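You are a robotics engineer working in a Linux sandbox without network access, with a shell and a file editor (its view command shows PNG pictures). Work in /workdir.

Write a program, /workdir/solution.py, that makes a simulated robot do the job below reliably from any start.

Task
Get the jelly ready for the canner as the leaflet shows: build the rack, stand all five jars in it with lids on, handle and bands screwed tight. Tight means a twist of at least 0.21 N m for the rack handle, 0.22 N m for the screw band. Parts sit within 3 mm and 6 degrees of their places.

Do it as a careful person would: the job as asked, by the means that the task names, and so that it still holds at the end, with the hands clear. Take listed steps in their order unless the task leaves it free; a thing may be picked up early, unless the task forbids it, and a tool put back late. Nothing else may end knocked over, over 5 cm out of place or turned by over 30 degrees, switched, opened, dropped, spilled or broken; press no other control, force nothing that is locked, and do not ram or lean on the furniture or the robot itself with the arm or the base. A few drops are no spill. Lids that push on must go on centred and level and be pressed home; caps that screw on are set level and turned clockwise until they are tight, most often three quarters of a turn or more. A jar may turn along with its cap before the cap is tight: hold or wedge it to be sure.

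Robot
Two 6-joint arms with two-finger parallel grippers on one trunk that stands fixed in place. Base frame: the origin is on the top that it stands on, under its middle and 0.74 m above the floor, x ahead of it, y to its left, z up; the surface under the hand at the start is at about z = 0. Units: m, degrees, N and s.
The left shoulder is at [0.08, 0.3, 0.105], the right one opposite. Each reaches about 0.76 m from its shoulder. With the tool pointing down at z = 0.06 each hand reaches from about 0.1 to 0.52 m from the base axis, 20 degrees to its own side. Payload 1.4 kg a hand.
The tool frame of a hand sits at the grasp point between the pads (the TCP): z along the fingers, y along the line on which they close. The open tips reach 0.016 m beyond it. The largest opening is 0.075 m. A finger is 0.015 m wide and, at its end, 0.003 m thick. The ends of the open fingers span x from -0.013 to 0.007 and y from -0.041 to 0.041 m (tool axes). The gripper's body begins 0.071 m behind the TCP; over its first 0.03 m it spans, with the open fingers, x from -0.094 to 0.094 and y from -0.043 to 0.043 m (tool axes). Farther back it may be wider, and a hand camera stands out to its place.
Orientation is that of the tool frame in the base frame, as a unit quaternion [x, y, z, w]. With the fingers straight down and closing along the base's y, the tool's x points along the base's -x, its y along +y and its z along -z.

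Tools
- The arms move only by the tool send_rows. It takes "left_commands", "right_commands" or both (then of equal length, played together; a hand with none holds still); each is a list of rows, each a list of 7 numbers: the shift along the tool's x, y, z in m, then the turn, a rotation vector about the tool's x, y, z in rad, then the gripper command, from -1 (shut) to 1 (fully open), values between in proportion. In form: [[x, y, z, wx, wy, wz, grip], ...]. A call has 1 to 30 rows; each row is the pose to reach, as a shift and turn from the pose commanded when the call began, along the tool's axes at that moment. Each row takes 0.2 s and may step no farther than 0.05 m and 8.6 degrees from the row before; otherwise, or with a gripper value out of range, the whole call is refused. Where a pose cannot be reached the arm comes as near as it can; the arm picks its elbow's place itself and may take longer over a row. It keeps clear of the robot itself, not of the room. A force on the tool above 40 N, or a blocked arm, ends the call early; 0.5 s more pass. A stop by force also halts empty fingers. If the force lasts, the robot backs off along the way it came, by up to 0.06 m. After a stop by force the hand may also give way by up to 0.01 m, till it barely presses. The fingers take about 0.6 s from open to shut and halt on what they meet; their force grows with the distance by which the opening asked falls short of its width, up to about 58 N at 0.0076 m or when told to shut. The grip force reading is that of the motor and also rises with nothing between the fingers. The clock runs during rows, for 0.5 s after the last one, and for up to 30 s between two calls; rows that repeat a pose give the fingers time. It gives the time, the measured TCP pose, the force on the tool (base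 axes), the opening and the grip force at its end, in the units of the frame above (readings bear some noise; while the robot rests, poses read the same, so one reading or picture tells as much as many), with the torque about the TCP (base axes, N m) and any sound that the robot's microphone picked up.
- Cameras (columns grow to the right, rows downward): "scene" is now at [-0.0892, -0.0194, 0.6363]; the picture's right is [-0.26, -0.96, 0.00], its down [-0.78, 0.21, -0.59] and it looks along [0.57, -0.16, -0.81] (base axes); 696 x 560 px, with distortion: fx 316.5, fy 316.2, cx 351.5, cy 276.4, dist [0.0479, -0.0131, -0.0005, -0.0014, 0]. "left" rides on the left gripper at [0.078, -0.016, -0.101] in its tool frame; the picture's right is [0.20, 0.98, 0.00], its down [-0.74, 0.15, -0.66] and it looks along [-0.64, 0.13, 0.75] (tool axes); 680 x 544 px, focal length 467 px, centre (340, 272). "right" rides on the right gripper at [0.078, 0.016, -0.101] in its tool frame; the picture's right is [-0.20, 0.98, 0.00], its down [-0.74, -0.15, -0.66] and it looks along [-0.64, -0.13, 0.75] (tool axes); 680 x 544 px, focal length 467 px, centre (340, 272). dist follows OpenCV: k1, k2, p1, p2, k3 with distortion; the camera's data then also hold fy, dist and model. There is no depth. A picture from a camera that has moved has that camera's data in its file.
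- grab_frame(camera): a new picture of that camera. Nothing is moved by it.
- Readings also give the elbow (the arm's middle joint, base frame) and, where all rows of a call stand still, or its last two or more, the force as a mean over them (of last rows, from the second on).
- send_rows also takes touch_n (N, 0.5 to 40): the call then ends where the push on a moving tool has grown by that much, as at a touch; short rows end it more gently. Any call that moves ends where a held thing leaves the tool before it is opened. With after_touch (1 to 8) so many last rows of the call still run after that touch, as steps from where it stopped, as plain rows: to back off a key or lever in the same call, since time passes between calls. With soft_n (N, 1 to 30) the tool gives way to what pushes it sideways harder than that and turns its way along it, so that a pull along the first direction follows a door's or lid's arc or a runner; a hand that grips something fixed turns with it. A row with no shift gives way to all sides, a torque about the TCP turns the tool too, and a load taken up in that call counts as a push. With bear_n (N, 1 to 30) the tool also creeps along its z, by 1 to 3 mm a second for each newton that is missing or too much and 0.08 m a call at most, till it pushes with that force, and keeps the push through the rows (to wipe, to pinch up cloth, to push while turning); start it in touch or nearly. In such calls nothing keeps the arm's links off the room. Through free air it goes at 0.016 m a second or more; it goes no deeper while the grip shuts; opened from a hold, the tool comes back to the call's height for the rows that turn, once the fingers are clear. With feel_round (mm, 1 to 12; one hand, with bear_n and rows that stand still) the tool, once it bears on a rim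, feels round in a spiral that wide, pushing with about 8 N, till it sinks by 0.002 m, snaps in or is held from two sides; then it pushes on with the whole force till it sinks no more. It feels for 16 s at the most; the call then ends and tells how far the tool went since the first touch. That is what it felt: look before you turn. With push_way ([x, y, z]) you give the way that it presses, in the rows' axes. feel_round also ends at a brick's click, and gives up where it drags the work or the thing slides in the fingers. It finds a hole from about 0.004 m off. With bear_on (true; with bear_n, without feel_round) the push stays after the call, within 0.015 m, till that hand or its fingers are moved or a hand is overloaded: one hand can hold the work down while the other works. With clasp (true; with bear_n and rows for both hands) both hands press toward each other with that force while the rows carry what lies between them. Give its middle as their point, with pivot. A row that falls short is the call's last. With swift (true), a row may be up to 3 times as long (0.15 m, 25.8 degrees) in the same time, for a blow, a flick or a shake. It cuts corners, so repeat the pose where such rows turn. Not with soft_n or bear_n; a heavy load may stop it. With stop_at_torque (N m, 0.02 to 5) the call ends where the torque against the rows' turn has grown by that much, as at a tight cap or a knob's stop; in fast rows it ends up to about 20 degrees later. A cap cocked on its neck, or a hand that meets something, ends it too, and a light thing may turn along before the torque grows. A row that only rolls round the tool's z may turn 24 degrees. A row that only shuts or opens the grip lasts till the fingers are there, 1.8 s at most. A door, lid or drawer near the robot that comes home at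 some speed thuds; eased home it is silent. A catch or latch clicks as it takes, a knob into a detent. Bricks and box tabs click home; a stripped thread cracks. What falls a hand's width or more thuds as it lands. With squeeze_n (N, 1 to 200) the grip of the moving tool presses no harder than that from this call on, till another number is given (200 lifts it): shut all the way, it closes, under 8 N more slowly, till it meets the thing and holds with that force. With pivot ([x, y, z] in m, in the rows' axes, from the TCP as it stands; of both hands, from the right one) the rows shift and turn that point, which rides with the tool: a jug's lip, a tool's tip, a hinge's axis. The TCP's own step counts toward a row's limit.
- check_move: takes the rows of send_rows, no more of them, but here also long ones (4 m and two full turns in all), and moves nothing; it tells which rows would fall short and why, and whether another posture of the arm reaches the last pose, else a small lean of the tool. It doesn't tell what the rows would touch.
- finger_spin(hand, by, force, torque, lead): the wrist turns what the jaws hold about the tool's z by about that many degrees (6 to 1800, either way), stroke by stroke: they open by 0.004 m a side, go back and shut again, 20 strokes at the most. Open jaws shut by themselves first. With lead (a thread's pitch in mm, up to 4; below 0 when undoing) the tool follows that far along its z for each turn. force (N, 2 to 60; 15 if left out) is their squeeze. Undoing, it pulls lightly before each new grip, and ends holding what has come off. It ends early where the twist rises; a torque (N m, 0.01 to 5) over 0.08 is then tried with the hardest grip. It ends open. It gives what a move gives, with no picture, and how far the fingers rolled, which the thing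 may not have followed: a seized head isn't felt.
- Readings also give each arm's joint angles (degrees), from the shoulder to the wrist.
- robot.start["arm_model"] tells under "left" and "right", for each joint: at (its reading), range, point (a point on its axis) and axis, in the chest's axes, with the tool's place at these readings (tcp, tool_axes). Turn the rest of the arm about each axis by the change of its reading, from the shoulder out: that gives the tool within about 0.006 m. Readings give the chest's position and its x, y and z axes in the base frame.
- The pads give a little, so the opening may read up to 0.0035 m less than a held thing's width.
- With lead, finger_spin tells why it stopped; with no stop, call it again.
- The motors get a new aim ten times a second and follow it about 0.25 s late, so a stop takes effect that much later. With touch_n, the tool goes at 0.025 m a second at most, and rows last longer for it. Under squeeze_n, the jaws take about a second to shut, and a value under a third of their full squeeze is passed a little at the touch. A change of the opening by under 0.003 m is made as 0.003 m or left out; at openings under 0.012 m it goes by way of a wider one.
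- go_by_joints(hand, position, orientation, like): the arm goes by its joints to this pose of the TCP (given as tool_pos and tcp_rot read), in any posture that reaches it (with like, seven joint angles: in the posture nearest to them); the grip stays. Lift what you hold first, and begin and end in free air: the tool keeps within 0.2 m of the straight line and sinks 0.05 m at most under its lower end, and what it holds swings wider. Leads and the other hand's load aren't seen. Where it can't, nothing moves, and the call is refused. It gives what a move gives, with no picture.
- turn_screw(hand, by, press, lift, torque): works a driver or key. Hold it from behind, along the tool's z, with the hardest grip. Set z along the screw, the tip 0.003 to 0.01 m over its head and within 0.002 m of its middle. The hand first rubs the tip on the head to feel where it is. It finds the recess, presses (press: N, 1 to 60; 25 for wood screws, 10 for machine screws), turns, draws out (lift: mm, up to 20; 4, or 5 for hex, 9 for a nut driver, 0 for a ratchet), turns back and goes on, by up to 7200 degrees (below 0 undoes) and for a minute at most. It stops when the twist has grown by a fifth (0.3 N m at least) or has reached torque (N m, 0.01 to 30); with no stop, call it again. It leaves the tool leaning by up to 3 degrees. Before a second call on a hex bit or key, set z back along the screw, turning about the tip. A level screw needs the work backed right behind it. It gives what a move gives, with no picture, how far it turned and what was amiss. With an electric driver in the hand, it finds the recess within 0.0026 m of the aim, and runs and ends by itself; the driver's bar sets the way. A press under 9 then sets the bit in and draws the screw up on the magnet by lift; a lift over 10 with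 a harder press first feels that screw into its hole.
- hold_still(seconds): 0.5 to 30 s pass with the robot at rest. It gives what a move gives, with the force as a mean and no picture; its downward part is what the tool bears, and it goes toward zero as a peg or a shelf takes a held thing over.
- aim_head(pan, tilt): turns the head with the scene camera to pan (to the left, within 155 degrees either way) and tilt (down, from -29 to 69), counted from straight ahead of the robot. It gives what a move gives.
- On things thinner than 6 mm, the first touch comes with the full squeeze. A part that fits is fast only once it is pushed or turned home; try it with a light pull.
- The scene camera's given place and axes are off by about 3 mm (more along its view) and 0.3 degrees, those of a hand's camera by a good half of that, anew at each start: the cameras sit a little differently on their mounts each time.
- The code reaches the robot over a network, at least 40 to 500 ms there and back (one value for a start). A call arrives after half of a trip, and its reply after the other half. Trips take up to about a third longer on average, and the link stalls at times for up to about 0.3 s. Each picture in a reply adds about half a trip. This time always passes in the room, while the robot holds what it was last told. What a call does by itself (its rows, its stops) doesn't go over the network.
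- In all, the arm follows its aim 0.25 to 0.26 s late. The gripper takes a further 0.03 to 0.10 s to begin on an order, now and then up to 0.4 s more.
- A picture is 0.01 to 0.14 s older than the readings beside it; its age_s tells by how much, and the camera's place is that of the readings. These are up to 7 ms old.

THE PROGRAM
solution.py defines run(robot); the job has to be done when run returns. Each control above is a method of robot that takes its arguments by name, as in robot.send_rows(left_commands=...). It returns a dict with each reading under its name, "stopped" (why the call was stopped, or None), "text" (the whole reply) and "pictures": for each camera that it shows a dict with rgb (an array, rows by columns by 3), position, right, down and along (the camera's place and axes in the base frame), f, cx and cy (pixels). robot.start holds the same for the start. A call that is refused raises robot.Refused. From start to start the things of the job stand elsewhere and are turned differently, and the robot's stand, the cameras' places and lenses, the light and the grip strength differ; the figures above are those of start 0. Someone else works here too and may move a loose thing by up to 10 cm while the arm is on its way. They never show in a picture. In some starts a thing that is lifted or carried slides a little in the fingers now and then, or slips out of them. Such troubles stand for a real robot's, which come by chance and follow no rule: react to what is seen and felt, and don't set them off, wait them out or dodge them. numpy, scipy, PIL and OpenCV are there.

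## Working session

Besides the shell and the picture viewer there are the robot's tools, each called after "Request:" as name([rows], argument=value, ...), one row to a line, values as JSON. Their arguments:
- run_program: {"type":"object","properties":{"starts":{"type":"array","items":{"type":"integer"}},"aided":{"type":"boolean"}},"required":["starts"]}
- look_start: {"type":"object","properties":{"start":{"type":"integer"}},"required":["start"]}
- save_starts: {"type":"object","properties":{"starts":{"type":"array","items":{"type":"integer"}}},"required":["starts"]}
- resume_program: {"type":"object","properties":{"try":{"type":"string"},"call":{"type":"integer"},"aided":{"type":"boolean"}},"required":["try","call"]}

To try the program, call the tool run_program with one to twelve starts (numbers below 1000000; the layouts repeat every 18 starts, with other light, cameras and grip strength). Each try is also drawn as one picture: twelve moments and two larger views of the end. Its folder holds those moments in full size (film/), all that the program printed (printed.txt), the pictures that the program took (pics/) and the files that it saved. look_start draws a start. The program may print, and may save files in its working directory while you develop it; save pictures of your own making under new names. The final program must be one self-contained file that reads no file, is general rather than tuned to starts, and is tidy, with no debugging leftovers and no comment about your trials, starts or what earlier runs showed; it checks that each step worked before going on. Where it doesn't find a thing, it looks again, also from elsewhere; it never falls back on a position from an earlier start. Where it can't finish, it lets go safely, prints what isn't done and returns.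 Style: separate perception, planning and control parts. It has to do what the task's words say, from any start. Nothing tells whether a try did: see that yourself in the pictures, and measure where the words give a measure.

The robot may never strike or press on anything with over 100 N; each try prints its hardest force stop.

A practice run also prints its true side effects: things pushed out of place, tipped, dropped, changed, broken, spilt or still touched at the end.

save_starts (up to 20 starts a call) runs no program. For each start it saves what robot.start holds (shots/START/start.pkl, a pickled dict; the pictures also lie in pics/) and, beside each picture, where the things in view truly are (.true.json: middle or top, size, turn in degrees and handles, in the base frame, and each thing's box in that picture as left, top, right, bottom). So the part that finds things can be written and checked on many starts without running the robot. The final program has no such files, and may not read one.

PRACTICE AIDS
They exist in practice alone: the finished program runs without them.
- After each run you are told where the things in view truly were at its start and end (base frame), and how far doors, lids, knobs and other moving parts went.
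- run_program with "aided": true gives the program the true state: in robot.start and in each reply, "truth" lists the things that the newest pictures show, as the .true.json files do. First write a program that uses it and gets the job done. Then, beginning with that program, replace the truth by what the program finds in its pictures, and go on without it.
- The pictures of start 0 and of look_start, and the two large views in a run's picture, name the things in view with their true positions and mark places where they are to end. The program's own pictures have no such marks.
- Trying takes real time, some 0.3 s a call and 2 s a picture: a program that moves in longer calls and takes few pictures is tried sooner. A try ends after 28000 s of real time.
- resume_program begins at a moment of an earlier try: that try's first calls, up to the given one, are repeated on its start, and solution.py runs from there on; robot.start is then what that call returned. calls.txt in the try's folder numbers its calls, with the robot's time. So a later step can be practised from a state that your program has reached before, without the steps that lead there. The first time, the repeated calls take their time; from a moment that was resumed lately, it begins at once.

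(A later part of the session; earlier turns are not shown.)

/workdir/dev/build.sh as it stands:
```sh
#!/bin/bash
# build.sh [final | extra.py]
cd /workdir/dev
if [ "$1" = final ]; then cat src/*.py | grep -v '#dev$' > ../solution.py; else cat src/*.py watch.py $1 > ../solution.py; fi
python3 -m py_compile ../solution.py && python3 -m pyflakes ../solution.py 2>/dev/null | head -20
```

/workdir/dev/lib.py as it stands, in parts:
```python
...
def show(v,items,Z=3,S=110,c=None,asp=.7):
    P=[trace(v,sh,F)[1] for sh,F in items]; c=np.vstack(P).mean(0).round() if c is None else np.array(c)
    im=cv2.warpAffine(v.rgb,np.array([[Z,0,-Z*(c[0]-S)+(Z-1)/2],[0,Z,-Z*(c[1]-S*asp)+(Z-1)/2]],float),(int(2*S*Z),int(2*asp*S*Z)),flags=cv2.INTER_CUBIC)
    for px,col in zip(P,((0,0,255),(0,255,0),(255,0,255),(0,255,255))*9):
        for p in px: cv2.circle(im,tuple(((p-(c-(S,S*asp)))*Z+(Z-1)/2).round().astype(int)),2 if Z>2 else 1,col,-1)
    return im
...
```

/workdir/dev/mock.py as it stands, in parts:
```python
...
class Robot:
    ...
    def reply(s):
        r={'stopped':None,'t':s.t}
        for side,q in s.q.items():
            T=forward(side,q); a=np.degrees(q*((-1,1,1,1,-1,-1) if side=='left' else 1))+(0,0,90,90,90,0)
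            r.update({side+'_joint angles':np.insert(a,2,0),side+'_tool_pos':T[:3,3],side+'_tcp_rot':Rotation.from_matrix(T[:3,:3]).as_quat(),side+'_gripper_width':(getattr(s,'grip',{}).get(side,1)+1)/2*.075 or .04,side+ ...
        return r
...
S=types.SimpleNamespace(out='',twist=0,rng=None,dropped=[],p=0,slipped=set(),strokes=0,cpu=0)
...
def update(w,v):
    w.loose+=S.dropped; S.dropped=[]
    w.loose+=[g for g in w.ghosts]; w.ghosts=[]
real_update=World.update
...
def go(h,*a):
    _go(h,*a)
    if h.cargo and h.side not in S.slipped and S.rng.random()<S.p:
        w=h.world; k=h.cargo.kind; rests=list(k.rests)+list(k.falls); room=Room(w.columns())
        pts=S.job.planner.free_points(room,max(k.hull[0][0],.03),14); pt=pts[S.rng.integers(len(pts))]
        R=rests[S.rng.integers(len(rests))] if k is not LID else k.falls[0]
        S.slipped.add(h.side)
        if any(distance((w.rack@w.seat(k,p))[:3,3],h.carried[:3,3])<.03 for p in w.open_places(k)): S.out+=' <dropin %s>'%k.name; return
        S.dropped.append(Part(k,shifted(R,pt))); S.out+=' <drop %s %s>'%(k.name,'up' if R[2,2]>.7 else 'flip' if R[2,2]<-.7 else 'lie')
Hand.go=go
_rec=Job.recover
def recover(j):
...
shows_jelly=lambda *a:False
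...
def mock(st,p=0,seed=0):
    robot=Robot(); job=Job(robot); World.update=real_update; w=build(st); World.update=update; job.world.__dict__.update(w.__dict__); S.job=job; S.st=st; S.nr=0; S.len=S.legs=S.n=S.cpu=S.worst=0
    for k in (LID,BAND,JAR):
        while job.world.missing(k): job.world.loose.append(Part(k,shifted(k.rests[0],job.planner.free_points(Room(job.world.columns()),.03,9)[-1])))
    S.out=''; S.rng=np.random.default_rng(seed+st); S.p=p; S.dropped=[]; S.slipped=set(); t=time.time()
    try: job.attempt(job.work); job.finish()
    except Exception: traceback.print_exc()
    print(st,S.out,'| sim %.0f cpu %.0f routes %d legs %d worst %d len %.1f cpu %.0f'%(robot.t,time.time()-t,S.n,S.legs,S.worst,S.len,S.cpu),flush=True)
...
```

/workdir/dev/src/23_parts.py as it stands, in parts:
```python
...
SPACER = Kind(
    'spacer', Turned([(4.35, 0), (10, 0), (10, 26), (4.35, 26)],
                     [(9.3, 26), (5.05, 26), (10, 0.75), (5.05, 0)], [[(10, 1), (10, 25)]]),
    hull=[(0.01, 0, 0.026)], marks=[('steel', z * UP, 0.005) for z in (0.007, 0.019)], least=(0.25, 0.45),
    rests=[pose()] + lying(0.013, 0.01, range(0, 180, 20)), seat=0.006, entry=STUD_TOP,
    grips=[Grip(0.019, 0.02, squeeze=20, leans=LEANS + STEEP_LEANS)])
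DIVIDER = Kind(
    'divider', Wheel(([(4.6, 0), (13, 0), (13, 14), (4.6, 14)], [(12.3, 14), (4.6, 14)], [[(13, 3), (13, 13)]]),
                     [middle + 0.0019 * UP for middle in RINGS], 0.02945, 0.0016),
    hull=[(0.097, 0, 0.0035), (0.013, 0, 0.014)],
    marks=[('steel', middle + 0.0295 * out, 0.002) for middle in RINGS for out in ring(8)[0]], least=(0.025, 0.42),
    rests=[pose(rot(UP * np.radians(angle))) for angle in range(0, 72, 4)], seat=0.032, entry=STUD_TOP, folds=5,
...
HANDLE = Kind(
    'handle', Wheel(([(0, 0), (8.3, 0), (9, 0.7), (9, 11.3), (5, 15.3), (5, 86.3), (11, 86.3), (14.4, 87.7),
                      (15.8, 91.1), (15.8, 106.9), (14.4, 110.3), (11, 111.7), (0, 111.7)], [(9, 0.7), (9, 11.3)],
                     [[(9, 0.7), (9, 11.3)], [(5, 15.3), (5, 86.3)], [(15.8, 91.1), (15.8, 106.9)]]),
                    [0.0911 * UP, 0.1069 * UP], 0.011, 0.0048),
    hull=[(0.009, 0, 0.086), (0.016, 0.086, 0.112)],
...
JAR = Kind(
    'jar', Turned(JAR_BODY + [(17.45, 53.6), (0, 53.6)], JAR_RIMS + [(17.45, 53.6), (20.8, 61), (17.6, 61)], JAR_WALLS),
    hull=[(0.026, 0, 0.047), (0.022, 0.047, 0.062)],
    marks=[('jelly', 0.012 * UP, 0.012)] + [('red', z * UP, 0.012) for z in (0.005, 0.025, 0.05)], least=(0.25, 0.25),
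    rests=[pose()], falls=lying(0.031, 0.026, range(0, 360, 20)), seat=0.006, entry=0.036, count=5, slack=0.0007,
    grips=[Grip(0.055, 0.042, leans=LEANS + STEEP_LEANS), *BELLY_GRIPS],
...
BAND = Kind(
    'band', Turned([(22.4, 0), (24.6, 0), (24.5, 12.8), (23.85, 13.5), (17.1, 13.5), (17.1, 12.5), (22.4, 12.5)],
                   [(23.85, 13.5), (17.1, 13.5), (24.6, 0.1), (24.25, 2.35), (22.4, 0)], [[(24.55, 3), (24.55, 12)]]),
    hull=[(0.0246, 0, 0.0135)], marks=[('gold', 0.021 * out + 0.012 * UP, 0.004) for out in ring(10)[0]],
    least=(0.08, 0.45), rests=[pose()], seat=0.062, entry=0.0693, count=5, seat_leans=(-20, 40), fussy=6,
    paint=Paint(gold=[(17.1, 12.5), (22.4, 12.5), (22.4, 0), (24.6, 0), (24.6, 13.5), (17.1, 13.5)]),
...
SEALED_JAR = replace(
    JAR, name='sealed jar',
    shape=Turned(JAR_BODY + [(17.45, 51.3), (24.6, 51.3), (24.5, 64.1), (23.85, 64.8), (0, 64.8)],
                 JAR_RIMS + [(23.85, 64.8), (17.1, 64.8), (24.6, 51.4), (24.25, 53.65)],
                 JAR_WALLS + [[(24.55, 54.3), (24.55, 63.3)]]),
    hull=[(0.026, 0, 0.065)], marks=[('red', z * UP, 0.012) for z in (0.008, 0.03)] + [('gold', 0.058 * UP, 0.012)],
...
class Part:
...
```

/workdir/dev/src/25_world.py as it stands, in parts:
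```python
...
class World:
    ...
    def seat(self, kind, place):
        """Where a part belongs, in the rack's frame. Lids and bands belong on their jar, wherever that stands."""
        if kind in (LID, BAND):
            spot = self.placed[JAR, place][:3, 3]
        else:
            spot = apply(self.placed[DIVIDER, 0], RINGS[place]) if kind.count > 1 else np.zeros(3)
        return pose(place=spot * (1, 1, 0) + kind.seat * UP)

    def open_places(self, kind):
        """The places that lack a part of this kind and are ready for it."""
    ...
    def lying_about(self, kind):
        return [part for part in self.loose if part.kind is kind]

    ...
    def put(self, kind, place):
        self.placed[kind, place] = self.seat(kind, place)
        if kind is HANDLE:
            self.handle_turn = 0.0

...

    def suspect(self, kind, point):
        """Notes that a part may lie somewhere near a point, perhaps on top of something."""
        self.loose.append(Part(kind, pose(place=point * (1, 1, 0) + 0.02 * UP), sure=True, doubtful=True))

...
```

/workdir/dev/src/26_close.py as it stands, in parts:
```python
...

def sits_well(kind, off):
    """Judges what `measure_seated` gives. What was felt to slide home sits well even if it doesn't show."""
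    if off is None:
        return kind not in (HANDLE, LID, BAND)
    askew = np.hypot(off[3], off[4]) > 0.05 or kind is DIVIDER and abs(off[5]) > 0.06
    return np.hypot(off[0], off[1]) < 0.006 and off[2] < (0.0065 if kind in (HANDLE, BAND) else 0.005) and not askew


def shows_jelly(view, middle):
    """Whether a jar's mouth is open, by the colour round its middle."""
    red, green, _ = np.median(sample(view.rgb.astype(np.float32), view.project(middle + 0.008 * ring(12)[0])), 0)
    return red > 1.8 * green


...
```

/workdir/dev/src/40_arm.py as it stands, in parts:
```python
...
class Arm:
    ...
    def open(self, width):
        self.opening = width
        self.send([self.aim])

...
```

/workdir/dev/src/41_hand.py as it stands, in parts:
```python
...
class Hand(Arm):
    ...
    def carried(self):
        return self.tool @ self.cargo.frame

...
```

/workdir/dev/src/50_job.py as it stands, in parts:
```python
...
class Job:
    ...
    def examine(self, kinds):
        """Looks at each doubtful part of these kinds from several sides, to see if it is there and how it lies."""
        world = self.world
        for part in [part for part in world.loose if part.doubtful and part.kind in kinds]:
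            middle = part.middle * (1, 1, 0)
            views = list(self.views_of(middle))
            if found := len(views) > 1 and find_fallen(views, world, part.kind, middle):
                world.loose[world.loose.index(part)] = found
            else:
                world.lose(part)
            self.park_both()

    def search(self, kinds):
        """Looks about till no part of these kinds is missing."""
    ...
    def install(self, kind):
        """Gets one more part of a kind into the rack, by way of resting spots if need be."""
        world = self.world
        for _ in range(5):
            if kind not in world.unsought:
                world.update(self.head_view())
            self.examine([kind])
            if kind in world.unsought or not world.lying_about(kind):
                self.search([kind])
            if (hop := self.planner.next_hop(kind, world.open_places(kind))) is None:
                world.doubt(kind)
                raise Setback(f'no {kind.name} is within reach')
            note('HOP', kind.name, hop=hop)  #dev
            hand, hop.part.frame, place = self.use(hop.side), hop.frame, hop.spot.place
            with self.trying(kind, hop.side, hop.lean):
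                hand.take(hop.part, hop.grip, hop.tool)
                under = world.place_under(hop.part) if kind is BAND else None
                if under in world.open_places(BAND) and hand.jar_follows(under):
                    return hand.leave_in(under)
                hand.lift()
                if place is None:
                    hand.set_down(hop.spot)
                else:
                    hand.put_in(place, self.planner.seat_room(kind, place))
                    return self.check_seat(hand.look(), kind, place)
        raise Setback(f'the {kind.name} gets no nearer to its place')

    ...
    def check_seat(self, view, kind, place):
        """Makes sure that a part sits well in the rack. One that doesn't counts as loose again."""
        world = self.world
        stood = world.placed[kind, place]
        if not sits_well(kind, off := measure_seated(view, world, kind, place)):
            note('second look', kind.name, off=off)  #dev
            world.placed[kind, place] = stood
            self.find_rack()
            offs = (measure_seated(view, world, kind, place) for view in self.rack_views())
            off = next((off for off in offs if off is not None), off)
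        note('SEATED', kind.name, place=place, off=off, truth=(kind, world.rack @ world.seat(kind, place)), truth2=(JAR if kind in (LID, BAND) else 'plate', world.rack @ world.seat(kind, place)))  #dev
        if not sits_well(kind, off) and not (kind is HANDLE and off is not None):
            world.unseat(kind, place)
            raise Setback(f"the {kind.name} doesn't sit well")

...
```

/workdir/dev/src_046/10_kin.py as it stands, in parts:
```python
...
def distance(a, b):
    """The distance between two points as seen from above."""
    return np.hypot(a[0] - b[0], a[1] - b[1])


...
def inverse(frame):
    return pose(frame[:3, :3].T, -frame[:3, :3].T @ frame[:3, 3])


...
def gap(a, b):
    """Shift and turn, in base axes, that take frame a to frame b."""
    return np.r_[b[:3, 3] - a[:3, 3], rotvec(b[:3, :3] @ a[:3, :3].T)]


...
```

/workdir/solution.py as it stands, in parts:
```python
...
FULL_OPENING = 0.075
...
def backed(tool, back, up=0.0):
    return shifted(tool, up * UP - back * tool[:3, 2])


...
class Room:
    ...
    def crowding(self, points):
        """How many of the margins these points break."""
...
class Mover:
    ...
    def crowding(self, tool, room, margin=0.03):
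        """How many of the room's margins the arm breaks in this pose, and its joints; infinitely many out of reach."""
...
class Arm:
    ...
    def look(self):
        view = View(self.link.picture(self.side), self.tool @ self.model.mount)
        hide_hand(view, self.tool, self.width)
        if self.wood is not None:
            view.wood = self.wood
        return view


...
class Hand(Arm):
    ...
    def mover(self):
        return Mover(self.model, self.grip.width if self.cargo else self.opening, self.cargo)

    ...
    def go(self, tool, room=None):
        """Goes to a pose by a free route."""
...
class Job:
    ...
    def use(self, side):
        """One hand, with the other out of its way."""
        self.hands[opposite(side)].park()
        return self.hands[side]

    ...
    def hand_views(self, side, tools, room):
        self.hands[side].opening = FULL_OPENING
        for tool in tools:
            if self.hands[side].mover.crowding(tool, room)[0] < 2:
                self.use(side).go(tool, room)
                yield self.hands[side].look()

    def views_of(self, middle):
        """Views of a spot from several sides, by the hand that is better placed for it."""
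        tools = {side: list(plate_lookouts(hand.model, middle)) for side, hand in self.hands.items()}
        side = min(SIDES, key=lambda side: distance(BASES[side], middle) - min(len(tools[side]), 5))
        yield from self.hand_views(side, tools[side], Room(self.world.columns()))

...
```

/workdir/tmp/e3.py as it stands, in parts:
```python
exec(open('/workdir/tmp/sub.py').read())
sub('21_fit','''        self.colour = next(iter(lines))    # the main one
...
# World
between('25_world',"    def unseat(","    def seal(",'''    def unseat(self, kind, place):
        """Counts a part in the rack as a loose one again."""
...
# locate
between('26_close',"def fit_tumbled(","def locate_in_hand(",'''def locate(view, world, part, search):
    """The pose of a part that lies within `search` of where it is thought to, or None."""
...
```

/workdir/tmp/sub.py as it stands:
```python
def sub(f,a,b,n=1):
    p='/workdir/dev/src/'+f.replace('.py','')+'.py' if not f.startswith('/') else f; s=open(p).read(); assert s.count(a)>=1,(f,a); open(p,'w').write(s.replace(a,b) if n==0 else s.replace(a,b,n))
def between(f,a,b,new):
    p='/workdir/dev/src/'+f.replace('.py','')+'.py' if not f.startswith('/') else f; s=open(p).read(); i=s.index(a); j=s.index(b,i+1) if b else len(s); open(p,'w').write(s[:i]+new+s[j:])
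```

```bash
cd /workdir; cat > tmp/e4.py <<'E'
exec(open('/workdir/tmp/sub.py').read())
between('26_close',"def sits_well(","def shows_jelly(",'''def sits_well(kind, off):
    """Judges what `measure_seated` gives. What was felt to slide home sits well even if it doesn't show."""
    if off is None:
        return kind in (SPACER, JAR, SEALED_JAR)
    askew = np.hypot(off[3], off[4]) > 0.05 or kind is DIVIDER and abs(off[5]) > 0.06
    return kind is HANDLE or np.hypot(off[0], off[1]) < 0.006 and off[2] < (0.0065 if kind is BAND else 0.005) and not askew


''')
sub('50_job',"        if not sits_well(kind, off) and not (kind is HANDLE and off is not None):","        if not sits_well(kind, off):")
sub('25_world','''    def suspect(self, kind, point):''','''    def accept(self, part):
        """Notes a part that has been found. A jar may turn out to stand in an open place as it should."""
        frame = inverse(self.rack) @ part.frame
        for place in self.open_places(part.kind) if part.kind in (JAR, SEALED_JAR) else ():
            if frame[2, 2] > np.cos(0.06) and np.linalg.norm(gap(self.seat(part.kind, place), frame)[:3]) < 0.007:
                return self.put(part.kind, place)
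        self.loose.append(part)

    def suspect(self, kind, point):''')
sub('50_job','''                world.loose[world.loose.index(part)] = found
''','''                world.loose.remove(part)
                world.accept(found)
''')
sub('50_job','''            if kind in world.unsought or not world.lying_about(kind):
                self.search([kind])
''','''            if kind in world.unsought or not world.lying_about(kind):
                self.search([kind])
            if not world.open_places(kind):
                return
''')
E
python3 tmp/e4.py; sed -n 71,200p dev/mock.py
```

```text
    try: _rec(j)
    finally: S.slipped-={s for s in SIDES if j.hands[s].cargo is None}
Job.recover=recover
locate=lambda v,w,p,s:p.frame
locate_in_hand=lambda v,t,c,g:c.frame
locate_rack=lambda v,w,wide=False:w.rack
locate_carried=lambda v,c,f:f
def locate_racked(v,w,shape,frame,place):
    return frame
fit_outline=lambda v,shape,guesses,*a:(guesses[0],.7)
hangs_on=lambda *a:True
shows_jelly=lambda *a:False
def twist_about(h,frame):
    f=sys._getframe(1).f_code.co_name
    if f=='stroke': return .5*(h.world.handle_turn>np.radians(1400) and (HANDLE,0) not in h.world.tight)
    if f=='wring' or f=='<listcomp>': S.twist+=.1; return S.twist
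    return 0
Arm.twist_about=twist_about
_route=Mover.route
def route(m,a,b,room):
    t=time.time(); r=_route(m,a,b,room)
    if time.time()-t>8: S.out+='(slow %.0fs)'%(time.time()-t)
    if r: S.len+=sum(span(a,b) for a,b in zip(r,r[1:])); S.legs+=len(r)-1; S.n+=1; S.cpu+=time.time()-t; S.worst=max(S.worst,len(r)-1)
    if r is None:
        S.nr=getattr(S,'nr',0)+1; h=S.job.hands[m.side]
        pickle.dump((m.side,a,b,room.tops,None if room.bodies is None else room.bodies.data,h.grip.width if h.cargo else h.opening,h.cargo and (h.cargo.kind.name,h.cargo.frame)),open(f'/workdir/tmp/nr_{S.st}_{S.nr}.pkl','wb')); S.out+=f'(nr_{S.st}_{S.nr})'
    return r
Mover.route=route
_lower=Arm.lower
def lower(h,point,height,**k):
    f=sys._getframe(1).f_code.co_name
    return _lower(h,point,height+(.008 if f=='set_down' else .008 if h.cargo.kind is HANDLE else .004 if h.cargo.kind is LID else 0),**k)
Arm.lower=lower
def mock(st,p=0,seed=0):
    robot=Robot(); job=Job(robot); World.update=real_update; w=build(st); World.update=update; job.world.__dict__.update(w.__dict__); S.job=job; S.st=st; S.nr=0; S.len=S.legs=S.n=S.cpu=S.worst=0
    for k in (LID,BAND,JAR):
        while job.world.missing(k): job.world.loose.append(Part(k,shifted(k.rests[0],job.planner.free_points(Room(job.world.columns()),.03,9)[-1])))
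    S.out=''; S.rng=np.random.default_rng(seed+st); S.p=p; S.dropped=[]; S.slipped=set(); t=time.time()
    try: job.attempt(job.work); job.finish()
    except Exception: traceback.print_exc()
    print(st,S.out,'| sim %.0f cpu %.0f routes %d legs %d worst %d len %.1f cpu %.0f'%(robot.t,time.time()-t,S.n,S.legs,S.worst,S.len,S.cpu),flush=True)
if len(sys.argv)>2:
    for st in map(int,sys.argv[2:]): mock(st,float(sys.argv[1]))
```

```bash
cd /workdir; cat > tmp/e5.py <<'E'
exec(open('/workdir/tmp/sub.py').read())
M='/workdir/dev/mock.py'
sub(M,"r={'stopped':None,'t':s.t}","r={'stopped':None,'t':s.t,'text':''}")
sub(M,"S.out+=' <dropin %s>'%k.name; return","""
            S.out+=' <dropin %s>'%k.name
            if k.paint: S.dropped.append(Part(k,min((w.rack@w.seat(k,p) for p in w.open_places(k)),key=lambda f:distance(f[:3,3],h.carried[:3,3]))))
            return""")
sub(M,"shows_jelly=lambda *a:False","""shows_jelly=lambda *a:False
def find_fallen(views,w,kind,middle):
    S.out+=' exam%d'%len(views)
    for p in S.dropped:
        if p.kind is kind and distance(p.middle,middle)<.15: S.dropped.remove(p); p.sure=True; return p
    for p in w.loose:
        if p.kind is kind and p.doubtful and distance(p.middle,middle)<.01 and abs(p.frame[2,3]-.02)>1e-6: return Part(kind,p.frame,True)""")
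sub(M,"    w.loose+=S.dropped; S.dropped=[]\n    w.loose+=[g for g in w.ghosts]; w.ghosts=[]","    for p in S.dropped: p.doubtful=bool(p.kind.paint) and not p.upright\n    w.loose+=S.dropped; S.dropped=[]")
E
python3 tmp/e5.py; (timeout 560 python3 dev/mock.py 0.04 0 3 4 > tmp/m1.txt 2>&1 &  timeout 560 python3 dev/mock.py 0.04 5 9 12 > tmp/m2.txt 2>&1; wait); cat tmp/m1.txt tmp/m2.txt | cut -c1-1100
```

```text
Setback: the handle has slipped.
Setback: the lid has slipped.
Setback: the lid has slipped.
Setback: the band has slipped.
The rack is built and all five jars are sealed.
0  sp:r10>(1) di:r0>(1) ha:rs-60^(10) ha:r10>(0) <dropin handle> !!the handle has slipped @see_cargo<aim_at<offer<put_in!! exam6 ha:r15>(0)[r170] ja:l40>(2) ja:r30>(2) ja:r40>(2) ja:r40>(4) ja:l10^(3) ja:r0>(0) li:r0>(0) <dropin lid> !!the lid has slipped @see_cargo<aim_at<offer<put_in!! li:r10>(3) <dropin lid> !!the lid has slipped @see_cargo<aim_at<offer<put_in!! li:r0>(4) li:r-10>(1) li:r-10>(2) li:r30>(3) li:l0^(4) li:r0>(1) ba:r0>(0) <dropin band> !!the band has slipped @see_cargo<aim_at<offer<put_in!! exam3 ba:r0>(2)[r90]{r0} ba:r-10>(1)[r60]{r-20} ba:r-10>(2)[r60]{r-10} ba:r0>(2)[r90]{r-20} ba:r0>(2)[r90]{r-20} | sim 2045 cpu 76 routes 138 legs 201 worst 5 len 63.1 cpu 30
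Setback: the sealed jar has slipped.
Setback: the sealed jar has slipped.
The rack is built and all five jars are sealed.
3  sp:r-75_(10) sp:l52^(5) sp:l0>(1) di:l30>(2) ha:r15^(7) ha:l10>(0)[l150] ja:l0>(0) ja:l10>(1) ja:l-10>(1) ja:l30>(2) ja:l-20>(2) li:l0>(0) li:l0>(0) li:l0>(0) li:l0>(1) li:l-10>(1) ba:l0>(0)[l90]{l0} ba:l0>(0)[l90]{l10} <drop sealed jar lie> !!the sealed jar has slipped @see_cargo<hold_glass<tighten_band<attempt!! exam5 se:r60^(7) se:l0>(1){l10} ba:l0>(1)[l90]{l0} <dropin sealed jar> !!the sealed jar has slipped @see_cargo<aim_at<offer<put_in!! exam5 ba:l0>(4)[l80]{r30} ba:r0^(5) ba:l0>(1)[l90]{l40} | sim 2014 cpu 109 routes 136 legs 211 worst 5 len 61.6 cpu 32
The rack is built and all five jars are sealed.
4  sp:r0>(1) di:r0>(1) ha:rs-60^(9) ha:r10>(0)[r150] ja:l-10>(1) ja:r40>(2) ja:l40>(2) ja:r30>(2) ja:l20^(3) ja:r0>(0) li:r10>(0) li:l-10>(1) li:r-10>(2) li:r30>(3) li:l0^(3) li:r10>(0) ba:r0>(0)[r90]{r10} ba:r0>(0)[r90]{r10} ba:l-10>(2)[r80]{r-20} ba:r0>(2)[r90]{r-20} ba:l-10^(7) ba:r-10>(4)[r90]{r40} | sim 1984 cpu 80 routes 120 legs 195 worst 4 len 62.7 cpu 32
Setback: the sealed jar has slipped.
The rack is built and all five jars are sealed.
5  sp:l20>(1) di:l30>(2) ha:rs-60^(10) ha:l10>(0)[l150] ja:l0>(0) ja:l10>(0) ja:l10>(1) ja:l0>(1) ja:l30>(2) li:l0>(0) li:l0>(0) li:l0>(0) li:l0>(2) li:l-10>(2) ba:l0>(0)[l90]{l0} ba:l0>(0)[l90]{l10} ba:l0>(1)[l90]{l-20} ba:l0>(2)[l80]{l-20} ba:r-10^(6) ba:l-10>(3)[l90]{l30} <dropin sealed jar> !!the sealed jar has slipped @see_cargo<aim_at<offer<put_in!! exam5 | sim 1781 cpu 68 routes 111 legs 173 worst 4 len 48.5 cpu 27
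Setback: the jar has slipped.
Setback: the jar has slipped.
The rack is built and all five jars are sealed.
9  sp:r-45^(9) sp:r10>(1) di:r0>(1) ha:r75^(10) ha:r10>(0)[r170] ja:l-10>(1) ja:r-20>(2) ja:l-20>(2) ja:l20^(3) <drop jar lie> !!the jar has slipped @see_cargo<set_down<install<attempt!! exam6 exam6 ja:r-30>(6) ja:lss0^(4) ja:r0>(0) <dropin jar> !!the jar has slipped @see_cargo<aim_at<offer<put_in!! exam4 li:r10>(0) li:l-10>(1) li:r20>(2) li:r40>(6) li:l0^(3) li:r10>(0) ba:r0>(0)[r90]{r0} ba:r0>(0)[r90]{r0} ba:r0>(1)[r90]{r-20} ba:r0>(1)[r70]{r-20} ba:r-10>(3)[r50]{r0} | sim 2105 cpu 106 routes 142 legs 218 worst 4 len 69.2 cpu 36
Setback: the lid has slipped.
The rack is built and all five jars are sealed.
12  sp:l30>(2) di:r0>(1) ha:rs-60^(9) ha:r15>(0)[l140] ja:l0>(0) ja:l0>(0) ja:l0>(1) ja:l10>(1) ja:l-10>(2) li:l0>(0) li:l0>(0) <dropin lid> !!the lid has slipped @see_cargo<aim_at<offer<put_in!! li:l10>(3) li:l-10>(1) li:l-10>(1) li:l-10>(1) ba:l0>(0)[l90]{l-10} ba:r0>(1)[r90]{l30} ba:r0>(1)[l80]{l10} ba:l0>(2)[l80]{l10} ba:l-30^(6) ba:l0>(1)[l80]{l-20} | sim 1841 cpu 73 routes 111 legs 177 worst 4 len 52.0 cpu 30
```

```bash
cd /workdir; cat > tmp/e6.py <<'E'
exec(open('/workdir/tmp/sub.py').read())
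between('50_job',"    def hand_views(","    def views_of(",'''    def hand_views(self, side, tools, room):
        """Views from these poses, or from a little higher where something is in the way."""
        hand = self.hands[side]
        hand.opening = FULL_OPENING
        for tool in tools:
            raised = (backed(tool, 0, rise) for rise in (0, 0.02, 0.04))
            if (free := next((tool for tool in raised if hand.mover.crowding(tool, room)[0] < 2), None)) is not None:
                self.use(side).go(free, room)
                yield hand.look()

''')
E
python3 tmp/e6.py; dev/build.sh; python3 -c "import ast;ast.parse(open('solution.py').read())"; cp -r dev/src dev/src_047
```

```text
(no output)
```

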